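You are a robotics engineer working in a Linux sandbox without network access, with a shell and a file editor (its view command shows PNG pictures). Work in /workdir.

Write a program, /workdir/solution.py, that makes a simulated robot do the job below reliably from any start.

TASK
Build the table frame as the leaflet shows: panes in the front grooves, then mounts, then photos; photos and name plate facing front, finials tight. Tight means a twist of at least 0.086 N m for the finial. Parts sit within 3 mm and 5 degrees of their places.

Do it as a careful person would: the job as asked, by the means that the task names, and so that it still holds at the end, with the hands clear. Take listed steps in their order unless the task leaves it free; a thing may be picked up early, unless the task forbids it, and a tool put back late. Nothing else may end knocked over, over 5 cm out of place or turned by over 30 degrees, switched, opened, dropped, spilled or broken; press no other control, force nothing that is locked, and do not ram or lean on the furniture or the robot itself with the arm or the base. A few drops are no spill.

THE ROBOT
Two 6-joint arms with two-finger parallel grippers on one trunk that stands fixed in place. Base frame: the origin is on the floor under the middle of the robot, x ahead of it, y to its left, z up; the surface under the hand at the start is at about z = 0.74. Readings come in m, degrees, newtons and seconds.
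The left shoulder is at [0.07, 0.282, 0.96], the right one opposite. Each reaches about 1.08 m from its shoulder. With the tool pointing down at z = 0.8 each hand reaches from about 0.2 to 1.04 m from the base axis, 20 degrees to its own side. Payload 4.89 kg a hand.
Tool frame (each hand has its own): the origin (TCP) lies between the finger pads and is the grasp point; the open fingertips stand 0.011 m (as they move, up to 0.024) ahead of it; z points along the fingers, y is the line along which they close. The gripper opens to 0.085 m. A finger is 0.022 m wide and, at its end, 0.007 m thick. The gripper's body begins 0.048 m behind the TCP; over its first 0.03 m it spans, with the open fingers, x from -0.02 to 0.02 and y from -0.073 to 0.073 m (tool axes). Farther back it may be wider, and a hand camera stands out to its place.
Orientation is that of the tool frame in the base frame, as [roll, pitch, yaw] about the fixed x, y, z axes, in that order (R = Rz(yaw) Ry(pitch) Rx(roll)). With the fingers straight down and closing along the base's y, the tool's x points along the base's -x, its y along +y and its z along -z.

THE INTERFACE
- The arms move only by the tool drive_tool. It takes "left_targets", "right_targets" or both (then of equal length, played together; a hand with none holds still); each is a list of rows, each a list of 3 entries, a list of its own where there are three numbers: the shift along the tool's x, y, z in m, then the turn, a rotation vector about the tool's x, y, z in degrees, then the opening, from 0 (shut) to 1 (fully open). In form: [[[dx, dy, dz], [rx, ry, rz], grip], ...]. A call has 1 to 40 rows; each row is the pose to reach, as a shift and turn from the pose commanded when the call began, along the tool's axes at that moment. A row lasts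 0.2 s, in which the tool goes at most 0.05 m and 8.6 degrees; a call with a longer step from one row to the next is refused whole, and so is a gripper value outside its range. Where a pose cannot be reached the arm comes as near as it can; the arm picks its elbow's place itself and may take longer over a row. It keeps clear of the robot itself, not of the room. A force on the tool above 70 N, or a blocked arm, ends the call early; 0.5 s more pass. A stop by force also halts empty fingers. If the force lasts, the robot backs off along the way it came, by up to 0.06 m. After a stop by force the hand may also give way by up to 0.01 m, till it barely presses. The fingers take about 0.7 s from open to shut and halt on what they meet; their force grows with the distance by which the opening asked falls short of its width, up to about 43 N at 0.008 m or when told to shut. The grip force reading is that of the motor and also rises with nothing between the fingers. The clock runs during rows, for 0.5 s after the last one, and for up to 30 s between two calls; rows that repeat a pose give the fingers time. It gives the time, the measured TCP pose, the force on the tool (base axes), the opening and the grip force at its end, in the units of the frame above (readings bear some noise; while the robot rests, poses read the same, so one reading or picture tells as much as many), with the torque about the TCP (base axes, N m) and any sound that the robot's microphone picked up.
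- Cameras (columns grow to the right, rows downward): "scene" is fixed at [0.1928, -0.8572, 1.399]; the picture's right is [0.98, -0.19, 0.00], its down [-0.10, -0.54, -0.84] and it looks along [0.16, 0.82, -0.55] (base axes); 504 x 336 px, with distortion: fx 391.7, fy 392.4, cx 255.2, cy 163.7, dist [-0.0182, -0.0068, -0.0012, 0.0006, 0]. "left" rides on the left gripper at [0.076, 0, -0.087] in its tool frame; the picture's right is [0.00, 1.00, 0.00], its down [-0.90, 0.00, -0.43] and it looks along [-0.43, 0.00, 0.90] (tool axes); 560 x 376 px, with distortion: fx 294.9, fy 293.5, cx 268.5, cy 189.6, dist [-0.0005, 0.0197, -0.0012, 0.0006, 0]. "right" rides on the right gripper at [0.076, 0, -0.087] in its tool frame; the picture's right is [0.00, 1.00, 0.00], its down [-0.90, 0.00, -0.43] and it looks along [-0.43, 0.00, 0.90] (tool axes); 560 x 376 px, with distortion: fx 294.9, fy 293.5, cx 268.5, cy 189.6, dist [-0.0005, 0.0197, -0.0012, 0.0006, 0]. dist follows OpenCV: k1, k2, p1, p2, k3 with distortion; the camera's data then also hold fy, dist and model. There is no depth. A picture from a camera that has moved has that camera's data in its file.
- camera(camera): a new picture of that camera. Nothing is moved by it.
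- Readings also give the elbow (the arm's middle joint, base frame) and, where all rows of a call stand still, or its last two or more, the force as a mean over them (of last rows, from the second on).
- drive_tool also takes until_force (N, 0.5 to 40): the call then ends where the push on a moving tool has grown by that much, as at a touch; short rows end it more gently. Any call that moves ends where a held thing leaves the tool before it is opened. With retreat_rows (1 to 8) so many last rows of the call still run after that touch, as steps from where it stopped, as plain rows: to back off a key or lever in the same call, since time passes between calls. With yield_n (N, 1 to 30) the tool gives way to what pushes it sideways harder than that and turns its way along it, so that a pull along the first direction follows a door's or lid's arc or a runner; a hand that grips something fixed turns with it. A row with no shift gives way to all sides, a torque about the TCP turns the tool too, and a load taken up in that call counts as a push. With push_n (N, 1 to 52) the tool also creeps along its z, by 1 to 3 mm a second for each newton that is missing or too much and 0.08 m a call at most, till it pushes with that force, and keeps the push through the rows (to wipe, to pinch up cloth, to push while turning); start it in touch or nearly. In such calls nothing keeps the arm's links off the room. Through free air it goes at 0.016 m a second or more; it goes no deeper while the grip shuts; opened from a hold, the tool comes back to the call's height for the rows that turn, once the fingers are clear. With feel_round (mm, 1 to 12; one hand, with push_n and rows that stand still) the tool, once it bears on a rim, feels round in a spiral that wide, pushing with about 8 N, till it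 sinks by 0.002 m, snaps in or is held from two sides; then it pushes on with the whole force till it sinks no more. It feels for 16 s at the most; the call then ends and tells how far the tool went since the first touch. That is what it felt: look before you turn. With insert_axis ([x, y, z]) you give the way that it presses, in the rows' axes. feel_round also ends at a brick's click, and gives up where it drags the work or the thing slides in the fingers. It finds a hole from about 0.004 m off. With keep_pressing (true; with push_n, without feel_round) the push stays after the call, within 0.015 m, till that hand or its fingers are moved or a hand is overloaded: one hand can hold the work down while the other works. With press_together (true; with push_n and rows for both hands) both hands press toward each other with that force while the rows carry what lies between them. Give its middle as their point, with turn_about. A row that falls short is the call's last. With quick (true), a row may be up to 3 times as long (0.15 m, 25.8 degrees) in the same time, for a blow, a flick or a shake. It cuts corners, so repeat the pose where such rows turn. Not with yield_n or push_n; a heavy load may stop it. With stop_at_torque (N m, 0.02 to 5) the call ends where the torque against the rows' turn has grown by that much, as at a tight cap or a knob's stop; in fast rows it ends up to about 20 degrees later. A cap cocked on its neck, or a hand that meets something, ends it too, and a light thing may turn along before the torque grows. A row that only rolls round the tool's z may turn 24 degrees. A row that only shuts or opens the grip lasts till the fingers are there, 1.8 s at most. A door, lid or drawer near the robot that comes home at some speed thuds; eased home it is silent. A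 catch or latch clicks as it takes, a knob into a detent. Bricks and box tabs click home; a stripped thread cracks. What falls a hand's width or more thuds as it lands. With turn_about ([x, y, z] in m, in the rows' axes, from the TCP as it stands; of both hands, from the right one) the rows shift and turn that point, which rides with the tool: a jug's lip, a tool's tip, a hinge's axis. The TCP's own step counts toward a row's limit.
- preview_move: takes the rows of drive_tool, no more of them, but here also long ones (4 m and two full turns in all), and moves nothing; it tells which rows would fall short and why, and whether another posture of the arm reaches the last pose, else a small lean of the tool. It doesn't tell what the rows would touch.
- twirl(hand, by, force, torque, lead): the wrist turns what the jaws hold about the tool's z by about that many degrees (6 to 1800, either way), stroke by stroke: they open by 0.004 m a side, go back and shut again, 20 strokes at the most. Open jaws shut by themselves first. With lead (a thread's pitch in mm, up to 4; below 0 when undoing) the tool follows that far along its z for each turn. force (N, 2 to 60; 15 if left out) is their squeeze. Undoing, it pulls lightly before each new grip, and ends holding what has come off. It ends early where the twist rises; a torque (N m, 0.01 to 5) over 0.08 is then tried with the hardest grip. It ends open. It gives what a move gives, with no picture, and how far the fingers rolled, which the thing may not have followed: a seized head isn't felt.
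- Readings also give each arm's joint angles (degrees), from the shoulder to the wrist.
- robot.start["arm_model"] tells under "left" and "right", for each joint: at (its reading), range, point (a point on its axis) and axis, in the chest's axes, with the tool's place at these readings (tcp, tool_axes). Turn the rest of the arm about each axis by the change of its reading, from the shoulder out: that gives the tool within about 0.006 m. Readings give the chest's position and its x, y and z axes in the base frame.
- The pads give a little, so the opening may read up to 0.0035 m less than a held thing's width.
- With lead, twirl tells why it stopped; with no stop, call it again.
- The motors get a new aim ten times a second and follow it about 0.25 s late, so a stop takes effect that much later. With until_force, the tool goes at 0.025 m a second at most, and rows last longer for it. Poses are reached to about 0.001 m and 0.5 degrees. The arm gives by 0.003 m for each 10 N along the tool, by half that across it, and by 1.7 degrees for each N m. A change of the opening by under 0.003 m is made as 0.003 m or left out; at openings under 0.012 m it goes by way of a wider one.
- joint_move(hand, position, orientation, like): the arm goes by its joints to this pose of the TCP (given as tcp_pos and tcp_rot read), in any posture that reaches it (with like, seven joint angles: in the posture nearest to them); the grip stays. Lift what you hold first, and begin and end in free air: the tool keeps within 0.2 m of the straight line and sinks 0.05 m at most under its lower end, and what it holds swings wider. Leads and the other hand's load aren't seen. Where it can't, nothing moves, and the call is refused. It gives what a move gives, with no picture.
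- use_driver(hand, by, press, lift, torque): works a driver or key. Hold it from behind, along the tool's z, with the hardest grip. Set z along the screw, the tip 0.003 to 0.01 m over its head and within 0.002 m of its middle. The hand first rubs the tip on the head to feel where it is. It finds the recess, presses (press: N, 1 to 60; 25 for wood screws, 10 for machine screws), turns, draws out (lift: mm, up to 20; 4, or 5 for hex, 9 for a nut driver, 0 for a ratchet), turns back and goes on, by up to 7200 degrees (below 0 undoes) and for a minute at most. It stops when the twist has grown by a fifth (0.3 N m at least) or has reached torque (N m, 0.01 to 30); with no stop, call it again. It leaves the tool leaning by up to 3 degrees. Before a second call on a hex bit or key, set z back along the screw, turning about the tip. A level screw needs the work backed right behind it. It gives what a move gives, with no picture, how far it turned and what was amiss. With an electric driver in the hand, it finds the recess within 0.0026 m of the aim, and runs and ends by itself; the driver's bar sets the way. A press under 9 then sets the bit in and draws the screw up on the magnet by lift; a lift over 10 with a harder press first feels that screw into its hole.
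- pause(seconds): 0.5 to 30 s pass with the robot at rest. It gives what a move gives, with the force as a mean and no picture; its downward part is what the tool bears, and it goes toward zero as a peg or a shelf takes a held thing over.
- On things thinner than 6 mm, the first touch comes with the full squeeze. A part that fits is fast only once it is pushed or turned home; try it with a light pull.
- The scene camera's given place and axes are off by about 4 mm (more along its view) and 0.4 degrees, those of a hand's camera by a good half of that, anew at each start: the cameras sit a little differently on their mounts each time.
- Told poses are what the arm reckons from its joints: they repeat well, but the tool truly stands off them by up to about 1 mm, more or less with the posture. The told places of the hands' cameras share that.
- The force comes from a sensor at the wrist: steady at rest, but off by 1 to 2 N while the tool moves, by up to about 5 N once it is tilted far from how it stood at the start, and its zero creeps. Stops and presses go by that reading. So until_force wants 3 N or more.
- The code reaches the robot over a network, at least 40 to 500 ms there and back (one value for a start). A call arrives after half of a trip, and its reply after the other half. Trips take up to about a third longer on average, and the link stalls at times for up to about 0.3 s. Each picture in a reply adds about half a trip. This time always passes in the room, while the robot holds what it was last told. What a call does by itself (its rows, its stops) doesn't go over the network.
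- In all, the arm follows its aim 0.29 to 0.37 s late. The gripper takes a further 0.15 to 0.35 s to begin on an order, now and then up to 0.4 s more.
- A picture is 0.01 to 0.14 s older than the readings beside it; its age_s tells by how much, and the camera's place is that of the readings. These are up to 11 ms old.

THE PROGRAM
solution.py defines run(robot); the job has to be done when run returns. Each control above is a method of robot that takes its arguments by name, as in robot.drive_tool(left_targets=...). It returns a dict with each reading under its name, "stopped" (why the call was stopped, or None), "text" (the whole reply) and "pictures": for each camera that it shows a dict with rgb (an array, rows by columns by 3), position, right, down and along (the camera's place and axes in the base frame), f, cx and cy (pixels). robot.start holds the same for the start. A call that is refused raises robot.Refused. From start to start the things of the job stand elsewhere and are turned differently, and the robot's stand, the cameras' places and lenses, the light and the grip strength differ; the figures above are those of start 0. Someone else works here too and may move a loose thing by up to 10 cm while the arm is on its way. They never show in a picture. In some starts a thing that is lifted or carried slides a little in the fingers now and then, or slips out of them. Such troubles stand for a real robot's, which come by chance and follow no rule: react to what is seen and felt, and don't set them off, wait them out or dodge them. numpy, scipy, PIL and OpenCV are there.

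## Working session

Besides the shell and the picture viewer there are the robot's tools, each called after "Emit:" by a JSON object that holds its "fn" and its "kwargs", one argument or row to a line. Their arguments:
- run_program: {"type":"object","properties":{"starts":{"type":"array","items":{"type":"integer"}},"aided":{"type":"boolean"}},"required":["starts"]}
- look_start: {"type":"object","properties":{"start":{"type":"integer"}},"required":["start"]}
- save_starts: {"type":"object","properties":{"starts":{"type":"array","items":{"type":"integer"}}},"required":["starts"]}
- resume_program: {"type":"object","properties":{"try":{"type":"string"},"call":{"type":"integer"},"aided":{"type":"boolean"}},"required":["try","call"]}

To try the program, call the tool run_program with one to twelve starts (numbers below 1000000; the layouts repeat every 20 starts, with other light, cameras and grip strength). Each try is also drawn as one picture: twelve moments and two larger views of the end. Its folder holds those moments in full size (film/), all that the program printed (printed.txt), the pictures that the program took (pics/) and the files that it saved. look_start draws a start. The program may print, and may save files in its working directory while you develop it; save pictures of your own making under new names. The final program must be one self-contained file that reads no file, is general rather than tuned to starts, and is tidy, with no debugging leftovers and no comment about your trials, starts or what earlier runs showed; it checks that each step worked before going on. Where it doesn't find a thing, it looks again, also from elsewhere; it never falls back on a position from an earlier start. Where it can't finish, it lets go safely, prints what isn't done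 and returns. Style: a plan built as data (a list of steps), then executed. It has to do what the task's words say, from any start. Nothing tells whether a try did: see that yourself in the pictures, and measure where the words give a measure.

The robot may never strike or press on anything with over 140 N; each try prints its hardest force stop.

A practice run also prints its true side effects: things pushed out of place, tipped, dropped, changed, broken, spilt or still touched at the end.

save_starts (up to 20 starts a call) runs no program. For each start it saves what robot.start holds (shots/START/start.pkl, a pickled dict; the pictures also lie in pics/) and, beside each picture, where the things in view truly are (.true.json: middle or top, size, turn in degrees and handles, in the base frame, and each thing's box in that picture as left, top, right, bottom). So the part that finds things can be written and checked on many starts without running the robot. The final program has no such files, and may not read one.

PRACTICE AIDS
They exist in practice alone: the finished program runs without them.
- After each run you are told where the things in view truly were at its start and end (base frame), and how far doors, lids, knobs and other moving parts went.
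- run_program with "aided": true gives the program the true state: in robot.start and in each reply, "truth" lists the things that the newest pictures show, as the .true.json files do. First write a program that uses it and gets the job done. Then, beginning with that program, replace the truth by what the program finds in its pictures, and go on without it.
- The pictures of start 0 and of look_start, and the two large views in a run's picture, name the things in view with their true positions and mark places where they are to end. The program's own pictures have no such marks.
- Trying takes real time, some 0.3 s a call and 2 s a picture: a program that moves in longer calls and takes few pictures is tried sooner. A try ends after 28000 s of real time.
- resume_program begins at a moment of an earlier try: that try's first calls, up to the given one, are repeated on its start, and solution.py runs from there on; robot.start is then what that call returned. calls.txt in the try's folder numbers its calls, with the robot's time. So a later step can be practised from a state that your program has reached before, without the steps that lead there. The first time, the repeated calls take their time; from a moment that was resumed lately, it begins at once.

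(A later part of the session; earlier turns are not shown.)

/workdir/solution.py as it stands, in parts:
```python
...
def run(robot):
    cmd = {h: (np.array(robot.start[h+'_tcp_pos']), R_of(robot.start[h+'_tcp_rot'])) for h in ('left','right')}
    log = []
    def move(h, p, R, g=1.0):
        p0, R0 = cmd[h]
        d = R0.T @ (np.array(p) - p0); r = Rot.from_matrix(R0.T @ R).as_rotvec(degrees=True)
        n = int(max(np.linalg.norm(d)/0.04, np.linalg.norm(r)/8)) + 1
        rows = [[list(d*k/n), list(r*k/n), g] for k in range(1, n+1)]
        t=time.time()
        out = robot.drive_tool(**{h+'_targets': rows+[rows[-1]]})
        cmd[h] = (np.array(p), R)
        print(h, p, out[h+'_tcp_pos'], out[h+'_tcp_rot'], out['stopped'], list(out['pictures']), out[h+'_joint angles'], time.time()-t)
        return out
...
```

View /workdir/v/a.png

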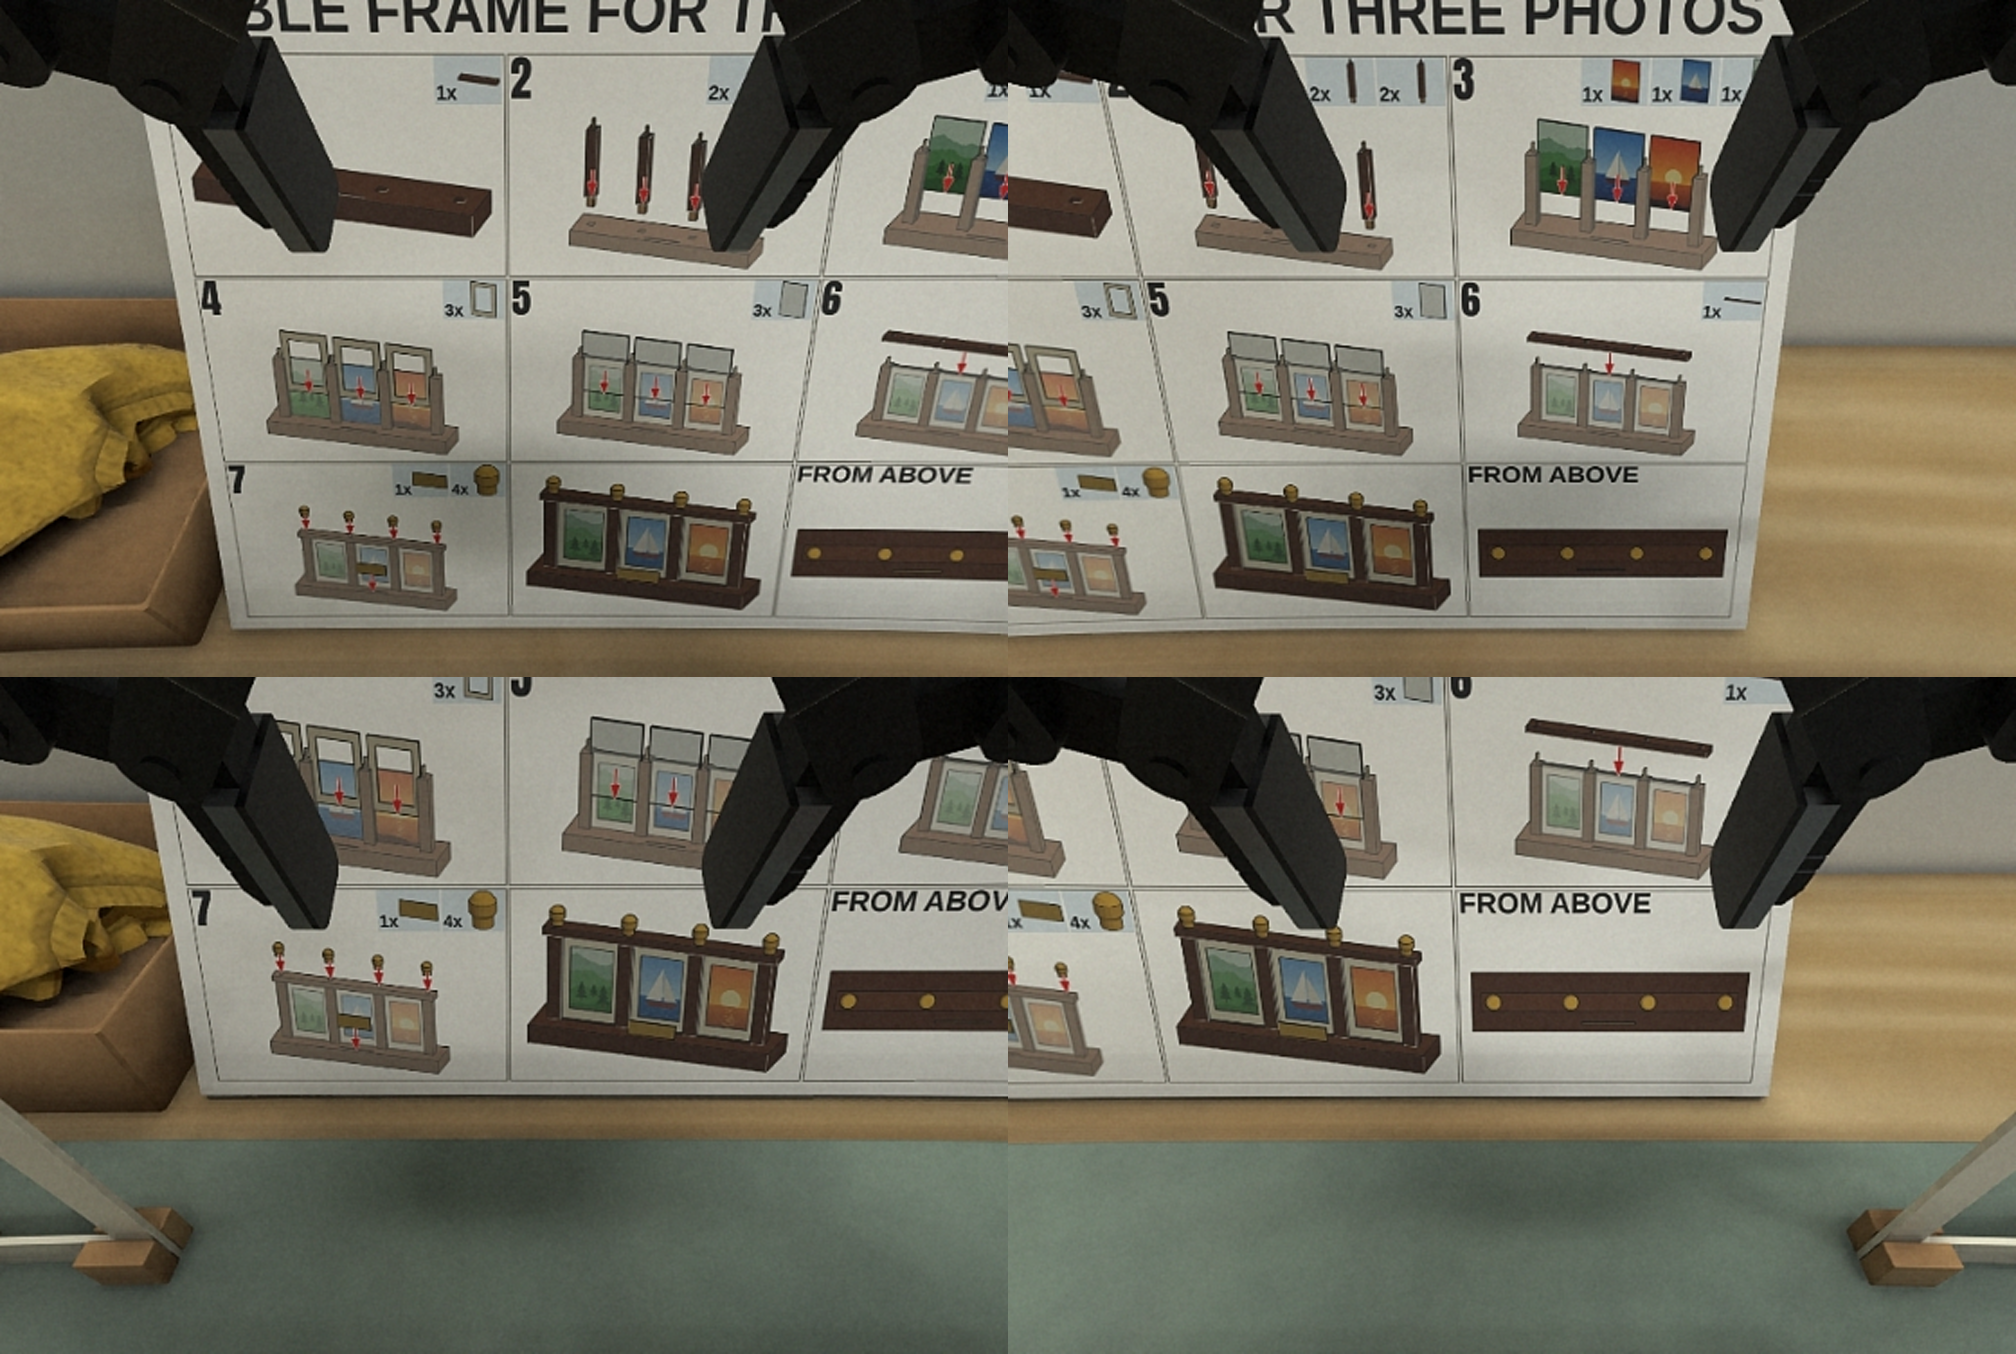

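View /workdir/v/b.png

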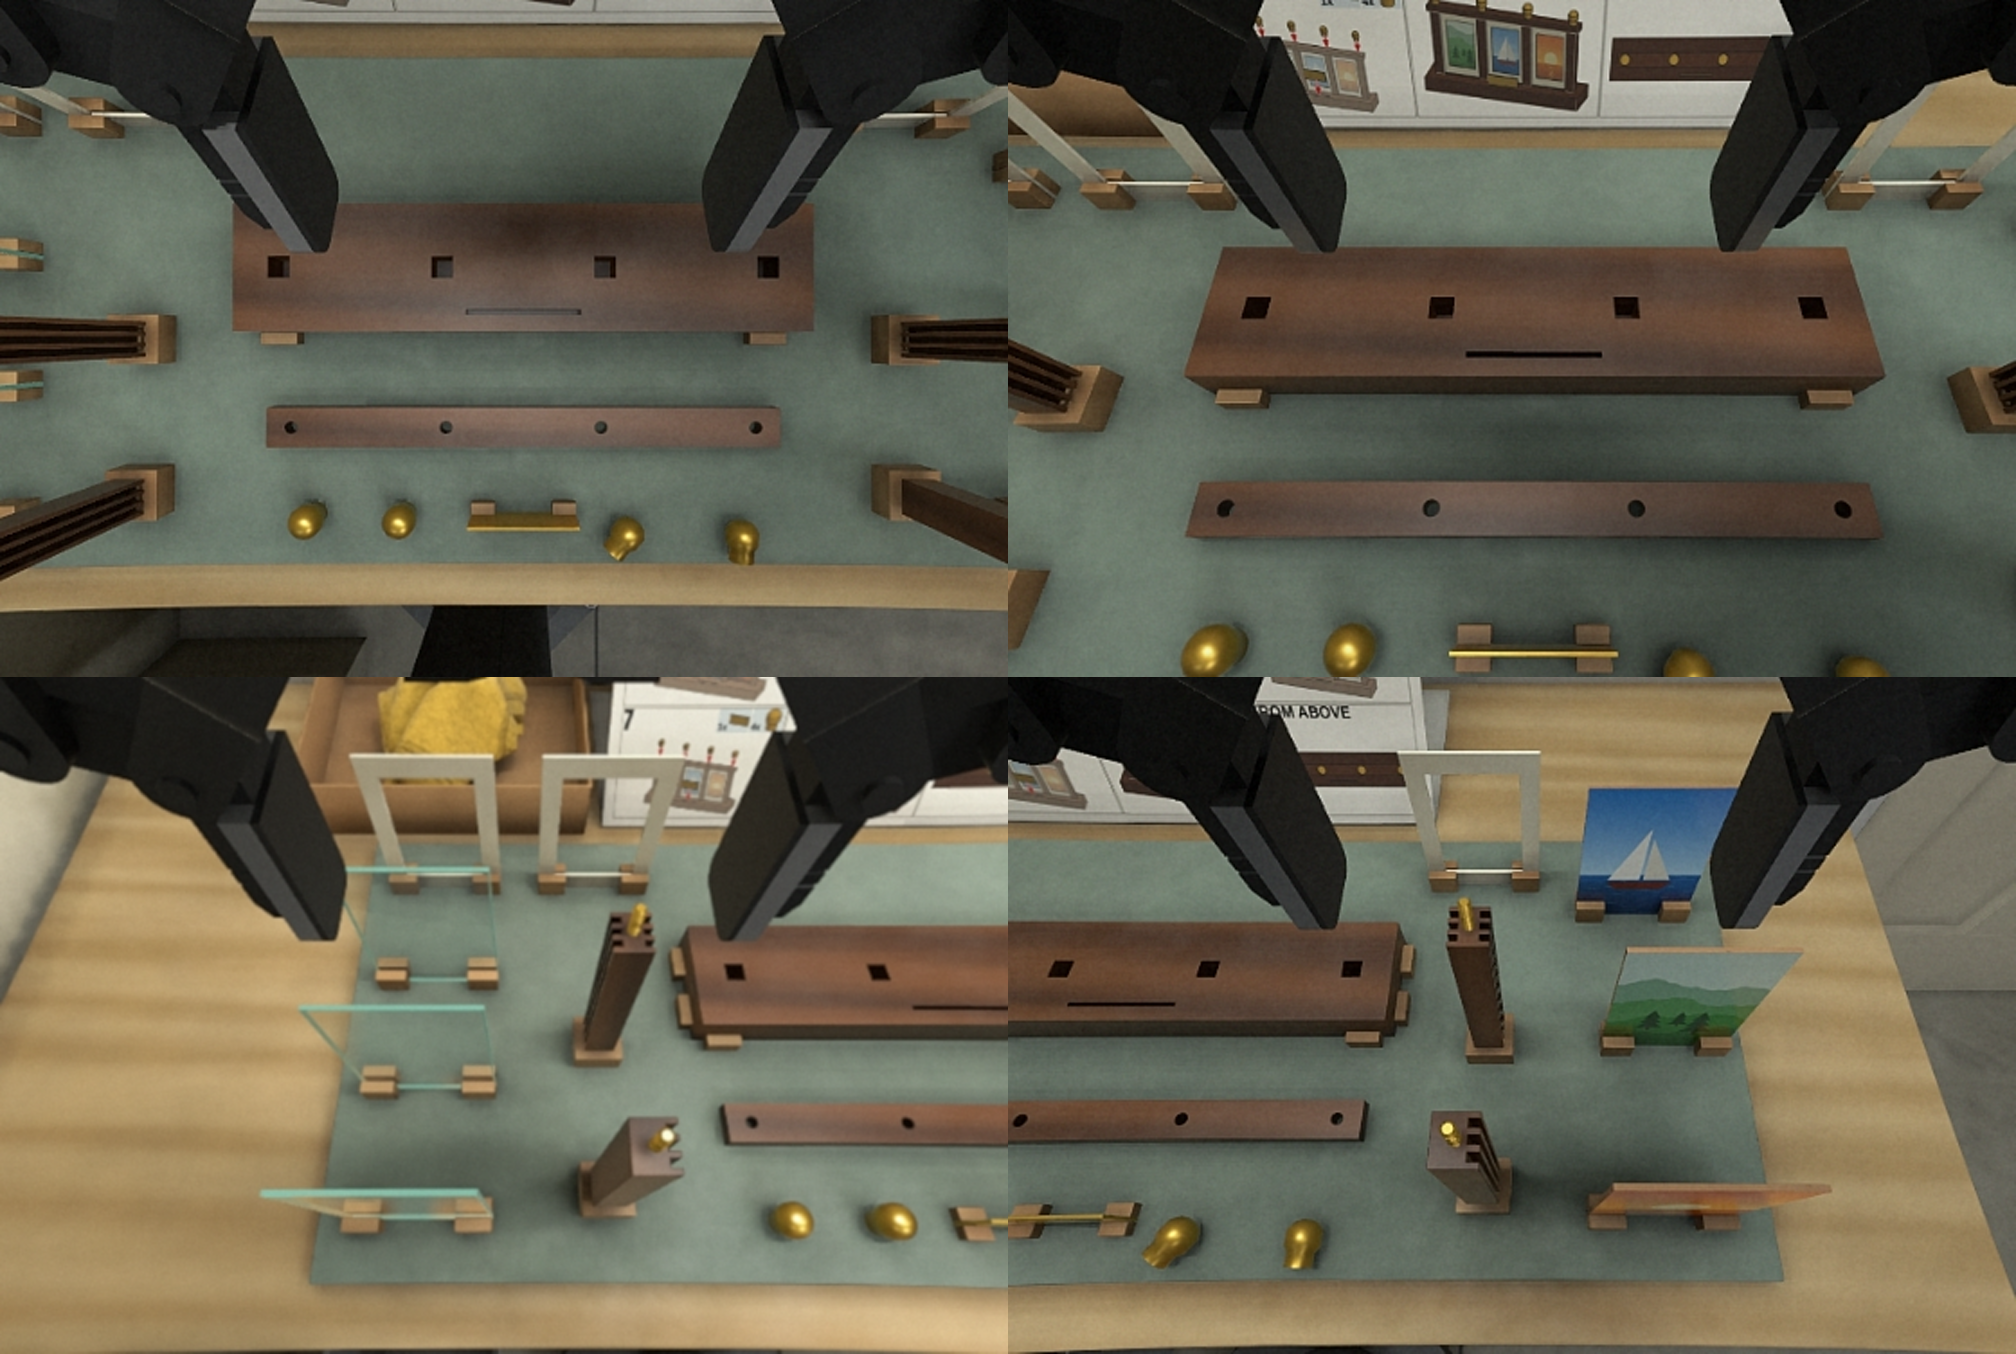

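View /workdir/runs/002_start0/film.png

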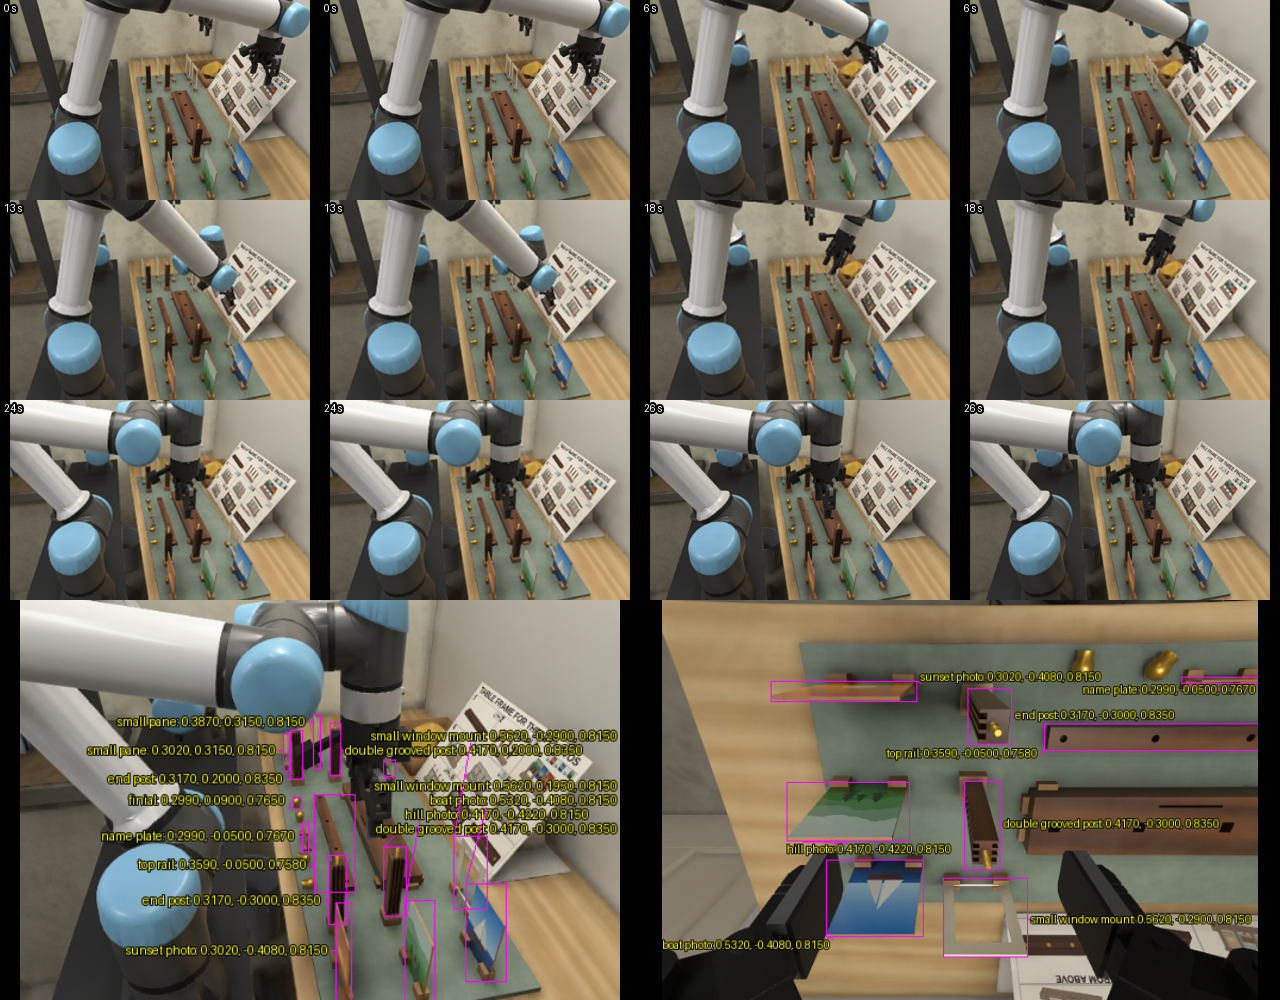

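```bash
mkdir -p /workdir/dev; cd /workdir; cat > dev/xlib.py <<'EOF'
import numpy as np, pickle, time
from scipy.spatial.transform import Rotation as Rot
np.set_printoptions(precision=4, suppress=True, linewidth=160)
def R_of(rpy): return Rot.from_euler('xyz', rpy, degrees=True).as_matrix()
DOWN = np.diag([-1.,1.,-1.])
def Rz(a): return Rot.from_euler('z', a, degrees=True).as_matrix()
def Ry(a): return Rot.from_euler('y', a, degrees=True).as_matrix()
def Rx(a): return Rot.from_euler('x', a, degrees=True).as_matrix()
CAMP=np.array([0.076,0,-0.087])
class X:
    def __init__(s, robot):
        s.r=robot; s.o=robot.start
        if 'left_tcp_pos' not in s.o: s.o=robot.pause(seconds=0.5)
        s.cmd={h:s.pose(h) for h in ('left','right')}
        s.g={h:min(1,s.o[h+'_gripper_width']/0.085) if s.o[h+'_grip_force']<10 else 0 for h in ('left','right')}
        s.log=[]
    def pose(s,h): return np.array(s.o[h+'_tcp_pos']), R_of(s.o[h+'_tcp_rot'])
    def rep(s,h,tag=''):
        o=s.o
        print(tag,h[0],'t',o['clock'],np.array(o[h+'_tcp_pos'])*1000,o[h+'_tcp_rot'],'F',o[h+'_ft_force'],'T',o[h+'_ft_torque'],'w',o[h+'_gripper_width'],o[h+'_grip_force'],o['stopped'], o.get('sound',''))
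    def move(s,h,p=None,R=None,g=None,step=0.04,hold=1,tag='',**kw):
        p0,R0=s.cmd[h]
        p=p0 if p is None else np.array(p,float); R=R0 if R is None else R
        if g is not None: s.g[h]=g
        d=R0.T@(p-p0); r=Rot.from_matrix(R0.T@R).as_rotvec(degrees=True)
        n=int(max(np.linalg.norm(d)/step,np.linalg.norm(r)/8))+1
        rows=[[list(d*k/n),list(r*k/n),s.g[h]] for k in range(1,n+1)]
        s.o=s.r.drive_tool(**{h+'_targets':rows+[rows[-1]]*hold},**kw)
        s.cmd[h]=(p,R)
        if s.o['stopped'] or kw: s.cmd[h]=s.pose(h)
        s.rep(h,tag)
        return s.o
    def rel(s,h,d,**kw): return s.move(h,s.cmd[h][0]+np.array(d),**kw)
    def grip(s,h,g): return s.move(h,g=g,hold=3,tag='grip')
    def shot(s,h,name):
        o=s.r.camera(camera=h)
        s.log.append(dict(name=name,hand=h,pic=o['pictures'][h],truth=o.get('truth'),read={k:v for k,v in s.o.items() if k not in('pictures','truth')}))
        return o['pictures'][h]
    def cam(s,h,c,R,name):
        s.move(h,np.array(c)-R@CAMP,R); return s.shot(h,name)
    def save(s): pickle.dump(s.log,open('log.pkl','wb'))
EOF
cat > dev/e1.py <<'EOF'
def run(robot):
    x=X(robot); h='right'
    x.move('left',[0.45,0.40,1.08],DOWN)
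    x.move(h,[0.5,-0.3,1.03],DOWN)
    x.cam(h,[0.417,-0.3,1.0],DOWN,'dpost')
    x.cam(h,[0.405,-0.3,0.98],DOWN,'dpost2')
    x.rel(h,[0,0,0.08])
    x.cam(h,[0.310,-0.3,1.06],DOWN,'epost0')
    x.cam(h,[0.310,-0.3,0.985],DOWN,'epost')
    x.rel(h,[0,0,0.08])
    x.move(h,[0.45,-0.1,1.0])
    for a in (0,90,180,-90):
        if a==180: x.move(h,R=Rz(135)@DOWN); a=150
        if a==-90: x.move(h,[0.45,-0.1,1.0],DOWN)
        x.cam(h,[0.46,-0.1,0.98],Rz(a)@DOWN@Ry(20),'base%d'%a)
    x.move(h,[0.45,-0.1,1.0],DOWN)
    x.cam(h,[0.44,-0.1,0.90],DOWN@Ry(10),'mort')
    x.cam(h,[0.434,-0.05,0.90],DOWN@Ry(10),'slot')
    x.cam(h,[0.359,-0.1,0.88],DOWN@Ry(10),'rail')
    x.cam(h,[0.29,-0.13,0.88],DOWN@Ry(10),'fin')
    x.cam(h,[0.22,-0.07,0.86],DOWN@Ry(-10),'plate')
    x.rel(h,[0,0,0.2])
    x.move(h,[0.417,-0.3,1.0],Rz(90)@DOWN)
    for i in range(4):
        p,R=x.pose(h); e=np.array([0.417,-0.3,1.0])-p
        x.rel(h,e,tag='corr')
    for d in [0.0002]*5+[-0.0002]*5: x.rel(h,[d,0,0],tag='small')
    x.move(h,[0.417,-0.3,1.0],g=0.6)
    x.move(h,[0.417,-0.3,0.885])
    x.shot(h,'pregrasp')
    x.grip(h,0)
    x.shot(h,'grasp')
    x.rel(h,[0,0,0.04],step=0.01)
    x.rel(h,[0,0,0.12])
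    x.move(h,[0.46,-0.1,1.02])
    x.shot(h,'held')
    x.move('left',[0.45,0.25,1.05],Rz(-90)@DOWN)
    x.cam('left',[0.46,0.10,1.0],Rz(-90)@DOWN@Ry(-30),'side')
    x.move(h,[0.46,-0.1,1.02],DOWN)
    x.shot('left','side2')
    x.shot(h,'held2')
    x.save()
EOF
cat > dev/mk.sh <<'EOF'
#!/bin/bash
cd /workdir; cat dev/xlib.py dev/$1.py > solution.py
EOF
chmod +x dev/mk.sh; dev/mk.sh e1
cat > dev/show.py <<'EOF'
import pickle,cv2,numpy as np,sys,glob
def last(): return sorted(glob.glob('/workdir/runs/*'))[-1]
def show(run,names,out='a',z=1.8,crop=None,cols=2):
    L=pickle.load(open((run or last())+'/log.pkl','rb'))
    D={l['name']:l for l in L}
    ims=[]
    for n in names:
        c=crop
        if isinstance(n,tuple): n,c=n
        im=D[n]['pic']['rgb'][:,:,::-1]
        if c: im=im[c[1]:c[3],c[0]:c[2]]
        im=cv2.resize(im,None,fx=z,fy=z,interpolation=cv2.INTER_CUBIC)
        cv2.putText(im,n,(5,20),0,0.7,(0,255,255),2); ims.append(im)
    while len(ims)%cols: ims.append(ims[0]*0)
    cv2.imwrite('/workdir/v/%s.png'%out,np.vstack([np.hstack(ims[i:i+cols]) for i in range(0,len(ims),cols)]))
EOF
```

```text
(no output)
```

Emit:
{"fn": "run_program", "kwargs": {
  "starts": [0],
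  "aided": true
}}

```text
start 0: the program ran to its end; ended at 101 s after 65 calls; force stops 0; side effects: tf post3 is still touched; picture: runs/003_start0/film.png
truly, at the start (base frame, m): end post middle [0.317, 0.2, 0.835], turned -90.0 degrees; double grooved post middle [0.417, 0.2, 0.835], turned -90.0 degrees; double grooved post middle [0.417, -0.3, 0.835], turned -90.0 degrees; end post middle [0.317, -0.3, 0.835], turned -90.0 degrees; small pane middle [0.302, 0.315, 0.815], turned -90.0 degrees; small window mount middle [0.562, 0.315, 0.815], turned -90.0 degrees; hill photo middle [0.417, -0.422, 0.815], turned -90.0 degrees; small pane middle [0.387, 0.315, 0.815], turned -90.0 degrees; small window mount middle [0.562, 0.195, 0.815], turned -90.0 degrees; boat photo middle [0.532, -0.408, 0.815], turned -90.0 degrees; small pane middle [0.472, 0.315, 0.815], turned -90.0 degrees; small window mount middle [0.562, -0.29, 0.815], turned -90.0 degrees; sunset photo middle [0.302, -0.408, 0.815], turned -90.0 degrees; top rail middle [0.359, -0.05, 0.758], turned -90.0 degrees; name plate middle [0.299, -0.05, 0.767], turned -90.0 degrees; finial middle [0.299, 0.09, 0.765], turned -90.0 degrees
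truly, at the end (base frame, m): end post middle [0.317, 0.2, 0.835], turned -90.0 degrees; double grooved post middle [0.417, 0.2, 0.835], turned -90.0 degrees; double grooved post middle [0.459, -0.1, 0.97], turned 180.0 degrees; end post middle [0.317, -0.3, 0.835], turned -90.0 degrees; small pane middle [0.302, 0.315, 0.815], turned -90.0 degrees; small window mount middle [0.562, 0.315, 0.815], turned -90.0 degrees; hill photo middle [0.417, -0.422, 0.815], turned -90.0 degrees; small pane middle [0.387, 0.315, 0.815], turned -90.0 degrees; small window mount middle [0.562, 0.195, 0.815], turned -90.0 degrees; boat photo middle [0.532, -0.408, 0.815], turned -90.0 degrees; small pane middle [0.472, 0.315, 0.815], turned -90.0 degrees; small window mount middle [0.562, -0.29, 0.815], turned -90.0 degrees; sunset photo middle [0.302, -0.408, 0.815], turned -90.0 degrees; top rail middle [0.359, -0.05, 0.758], turned -90.0 degrees; name plate middle [0.299, -0.05, 0.767], turned -90.0 degrees; finial middle [0.299, 0.09, 0.765], turned -90.0 degrees
] w 0.0851 0.0 None 
corr r t 61.5 [ 416.2 -300.4 1000. ] [-179.9, 0.3, -90.1] F [0.0, 0.2, -0.2] T [-0.02, -0.01, 0.0] w 0.0851 0.0 None 
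corr r t 62.8 [ 417.5 -300.3 1000. ] [-179.9, 0.3, -90.1] F [0.0, -0.2, -0.2] T [0.03, -0.02, 0.0] w 0.0851 0.0 None 
small r t 64.1 [ 417.4 -300.3 1000. ] [-179.9, 0.3, -90.1] F [-0.2, -0.4, -0.4] T [0.06, -0.04, 0.0] w 0.0851 0.0 None 
small r t 65.5 [ 417.4 -300.3 1000. ] [-179.9, 0.3, -90.1] F [-0.3, 0.1, -0.2] T [-0.01, -0.06, 0.0] w 0.0851 0.0 None 
small r t 66.8 [ 418.1 -299.6  999.9] [-179.9, 0.3, -90.1] F [-0.4, -0.3, -0.2] T [0.06, -0.07, 0.0] w 0.0851 0.0 None 
small r t 68.1 [ 418.1 -299.6  999.9] [-179.9, 0.3, -90.1] F [-0.4, -0.5, -0.1] T [0.09, -0.07, -0.01] w 0.0851 0.0 None 
small r t 69.4 [ 418.  -299.6  999.9] [-179.9, 0.3, -90.1] F [-0.3, -0.5, -0.2] T [0.06, -0.04, 0.0] w 0.0851 0.1 None 
small r t 70.8 [ 418.  -299.6  999.9] [-179.9, 0.3, -90.1] F [-0.2, -0.3, -0.2] T [0.05, -0.04, -0.01] w 0.0851 0.0 None 
small r t 72.1 [ 418.1 -299.6  999.9] [-179.9, 0.3, -90.1] F [-0.3, -0.6, -0.2] T [0.08, -0.05, 0.0] w 0.0851 0.0 None 
small r t 73.4 [ 418.  -299.6  999.9] [-179.9, 0.3, -90.1] F [-0.3, -0.3, -0.2] T [0.05, -0.05, 0.0] w 0.0851 0.2 None 
small r t 74.7 [ 418.  -299.6  999.9] [-179.9, 0.3, -90.1] F [-0.1, -0.3, -0.3] T [0.05, -0.01, 0.0] w 0.0851 0.0 None 
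small r t 76.1 [ 417.2 -299.7 1000. ] [-179.9, 0.3, -90.1] F [0.1, -0.6, 0.0] T [0.08, 0.0, 0.01] w 0.0851 0.0 None 
 r t 78.1 [ 417.  -300.5 1000.2] [-179.9, 0.3, -90.1] F [-0.1, -0.5, -0.2] T [0.09, -0.03, 0.0] w 0.0511 0.1 None 
 r t 79.8 [ 415.9 -300.1  885.6] [-179.9, 0.3, -90.1] F [-0.5, -0.3, 0.2] T [0.04, -0.06, 0.0] w 0.0511 0.0 None 
grip r t 82.7 [ 415.9 -300.1  885.6] [-179.9, 0.3, -90.1] F [-0.4, 0.0, 0.2] T [0.01, -0.01, 0.01] w 0.0226 42.7 None 
 r t 85.2 [ 416.2 -300.4  925. ] [-179.9, 0.3, -90.1] F [-0.2, 0.0, -1.1] T [0.0, -0.02, -0.02] w 0.0226 42.9 None 
 r t 87.0 [ 416.5 -300.4 1045.4] [-179.9, 0.3, -90.1] F [-0.2, -0.1, -0.9] T [0.02, -0.03, -0.01] w 0.0226 42.6 None 
 r t 89.3 [ 459.2 -100.2 1020.3] [-179.9, 0.1, -90.1] F [-0.1, -1.1, -0.4] T [0.15, -0.02, -0.01] w 0.0226 43.0 None 
 l t 93.2 [ 449.4  249.6 1049.4] [179.8, 0.2, 89.9] F [-0.2, 1.4, 1.0] T [-0.19, -0.02, 0.0] w 0.0851 0.1 None 
 l t 95.7 [459.8  -9.5 962.7] [-179.9, 29.8, 89.9] F [-0.2, 1.3, 1.1] T [-0.07, -0.01, -0.03] w 0.0851 0.0 None 
 r t 99.7 [ 459.1 -100.  1019.9] [-179.8, -0.1, 179.8] F [-0.2, -0.1, -0.2] T [0.02, -0.03, 0.0] w 0.0226 42.9 None
```

```bash
cd /workdir/dev; head -30 ../runs/003*/printed.txt; python3 -c "
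from show import *
show(None,['dpost2','epost','mort','slot'],'a')
show(None,['rail','fin','plate','pregrasp'],'b')
show(None,['held','side','side2','held2'],'c')
"
```

```text
 l t 2.2 [ 450.   399.9 1079.4] [-179.9, 0.1, -180.0] F [0.0, 0.4, 0.9] T [-0.06, -0.01, 0.0] w 0.0851 0.0 None 
 r t 4.3 [ 499.9 -300.2 1029.4] [179.9, 0.0, 179.9] F [-0.5, -0.1, 0.0] T [0.03, -0.07, 0.0] w 0.0851 0.1 None 
 r t 6.1 [ 492.8 -299.5  912.5] [179.9, -0.1, 179.9] F [-0.3, -0.4, 0.3] T [0.07, -0.06, 0.01] w 0.0851 0.1 None 
 r t 7.8 [ 481.1 -299.6  893.4] [179.9, 0.0, 179.9] F [-0.8, -0.6, -0.2] T [0.1, -0.11, 0.0] w 0.0851 0.1 None 
 r t 9.7 [ 480.9 -300.   972.9] [179.9, 0.0, 179.9] F [-0.3, -0.1, -0.4] T [0.03, -0.04, -0.01] w 0.0851 0.1 None 
 r t 11.5 [ 385.7 -300.2  972.4] [179.9, 0.0, 179.8] F [0.0, -0.1, -0.3] T [0.03, -0.01, -0.01] w 0.0851 0.1 None 
 r t 13.4 [ 385.7 -299.9  898.2] [179.9, -0.1, 179.9] F [-0.7, -0.4, 0.0] T [0.06, -0.11, 0.0] w 0.0851 0.1 None 
 r t 15.3 [ 385.8 -300.   978. ] [179.9, 0.0, 179.9] F [-0.3, -0.2, -0.7] T [0.04, -0.04, -0.01] w 0.0851 0.1 None 
 r t 17.6 [449.7 -99.6 999.5] [180.0, -0.1, 179.9] F [-0.6, -0.2, -0.2] T [0.03, -0.1, 0.0] w 0.0851 0.1 None 
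 r t 19.6 [ 501.8 -100.2  871.8] [-179.9, -20.1, 179.9] F [-0.8, -0.7, -1.1] T [0.11, -0.04, -0.02] w 0.0851 0.0 None 
 r t 23.5 [460.2 -58.3 872.2] [180.0, -19.9, -90.0] F [-0.7, -0.2, -0.3] T [-0.02, -0.07, 0.02] w 0.0851 0.0 None 
 r t 26.4 [460.1 -58.4 872.5] [-179.9, -0.2, -44.9] F [-0.5, -0.1, -0.1] T [0.02, -0.08, 0.0] w 0.0851 0.1 None 
 r t 28.4 [424.2 -79.6 872.2] [-180.0, -20.1, -30.2] F [-0.7, 0.7, 0.5] T [-0.11, -0.07, -0.04] w 0.0851 0.0 None 
 r t 33.7 [450.2 -99.9 999.4] [-180.0, 0.0, 180.0] F [-0.5, 0.0, -0.3] T [0.0, -0.07, -0.01] w 0.0851 0.1 None 
 r t 37.2 [ 459.8 -141.4  872.5] [180.0, -19.8, 90.2] F [-0.3, 0.2, 0.4] T [0.0, -0.09, 0.01] w 0.0851 0.0 None 
 r t 41.1 [449.9 -99.7 999.9] [-179.8, 0.0, -179.9] F [-0.1, -0.5, -0.3] T [0.09, -0.01, -0.01] w 0.0851 0.0 None 
 r t 43.5 [ 500.  -100.4  800.8] [180.0, -9.7, -179.8] F [-0.3, -0.9, -0.6] T [0.12, -0.02, 0.0] w 0.0851 0.0 None 
 r t 45.4 [493.5 -49.9 801.2] [-179.9, -9.7, -179.8] F [-0.1, -0.7, -0.7] T [0.11, -0.02, -0.02] w 0.0851 0.0 None 
 r t 47.5 [426.  -97.2 792.6] [178.9, -8.1, -179.9] F [14.1, 5.0, 24.1] T [0.51, -0.28, -0.09] w 0.0873 5.4 None 
 r t 49.2 [ 350.8 -129.5  780.5] [180.0, -9.6, 179.9] F [0.5, -0.6, -1.0] T [0.11, 0.11, -0.03] w 0.0851 0.0 stopped in row 3 (right hand): the held thing left the tool; the commanded pose is now the measured one 
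 r t 51.3 [309.7 -70.3 787.7] [179.9, 9.7, 179.8] F [-0.4, -0.1, 0.1] T [0.02, -0.08, -0.02] w 0.0851 0.1 None 
 r t 54.0 [309.4 -70.3 988.1] [180.0, 10.2, 179.9] F [-0.5, 0.0, -0.3] T [-0.01, -0.11, -0.04] w 0.0851 0.1 None 
 r t 57.5 [ 416.1 -300.6  999.9] [-179.9, 0.3, -90.0] F [-0.1, 0.0, 0.2] T [0.0, -0.01, 0.0] w 0.0851 0.1 None 
corr r t 58.9 [ 417.4 -299.7 1000.1] [-179.9, 0.3, -90.1] F [-0.4, -0.2, 0.0] T [0.04, -0.05, 0.01] w 0.0851 0.1 None 
corr r t 60.2 [ 417.3 -299.8 1000.1] [-179.9, 0.3, -90.1] F [0.0, 0.0, 0.0] T [0.01, -0.01, 0.0] w 0.0851 0.0 None 
corr r t 61.5 [ 416.2 -300.4 1000. ] [-179.9, 0.3, -90.1] F [0.0, 0.2, -0.2] T [-0.02, -0.01, 0.0] w 0.0851 0.0 None 
corr r t 62.8 [ 417.5 -300.3 1000. ] [-179.9, 0.3, -90.1] F [0.0, -0.2, -0.2] T [0.03, -0.02, 0.0] w 0.0851 0.0 None 
small r t 64.1 [ 417.4 -300.3 1000. ] [-179.9, 0.3, -90.1] F [-0.2, -0.4, -0.4] T [0.06, -0.04, 0.0] w 0.0851 0.0 None 
small r t 65.5 [ 417.4 -300.3 1000. ] [-179.9, 0.3, -90.1] F [-0.3, 0.1, -0.2] T [-0.01, -0.06, 0.0] w 0.0851 0.0 None 
small r t 66.8 [ 418.1 -299.6  999.9] [-179.9, 0.3, -90.1] F [-0.4, -0.3, -0.2] T [0.06, -0.07, 0.0] w 0.0851 0.0 None 
```

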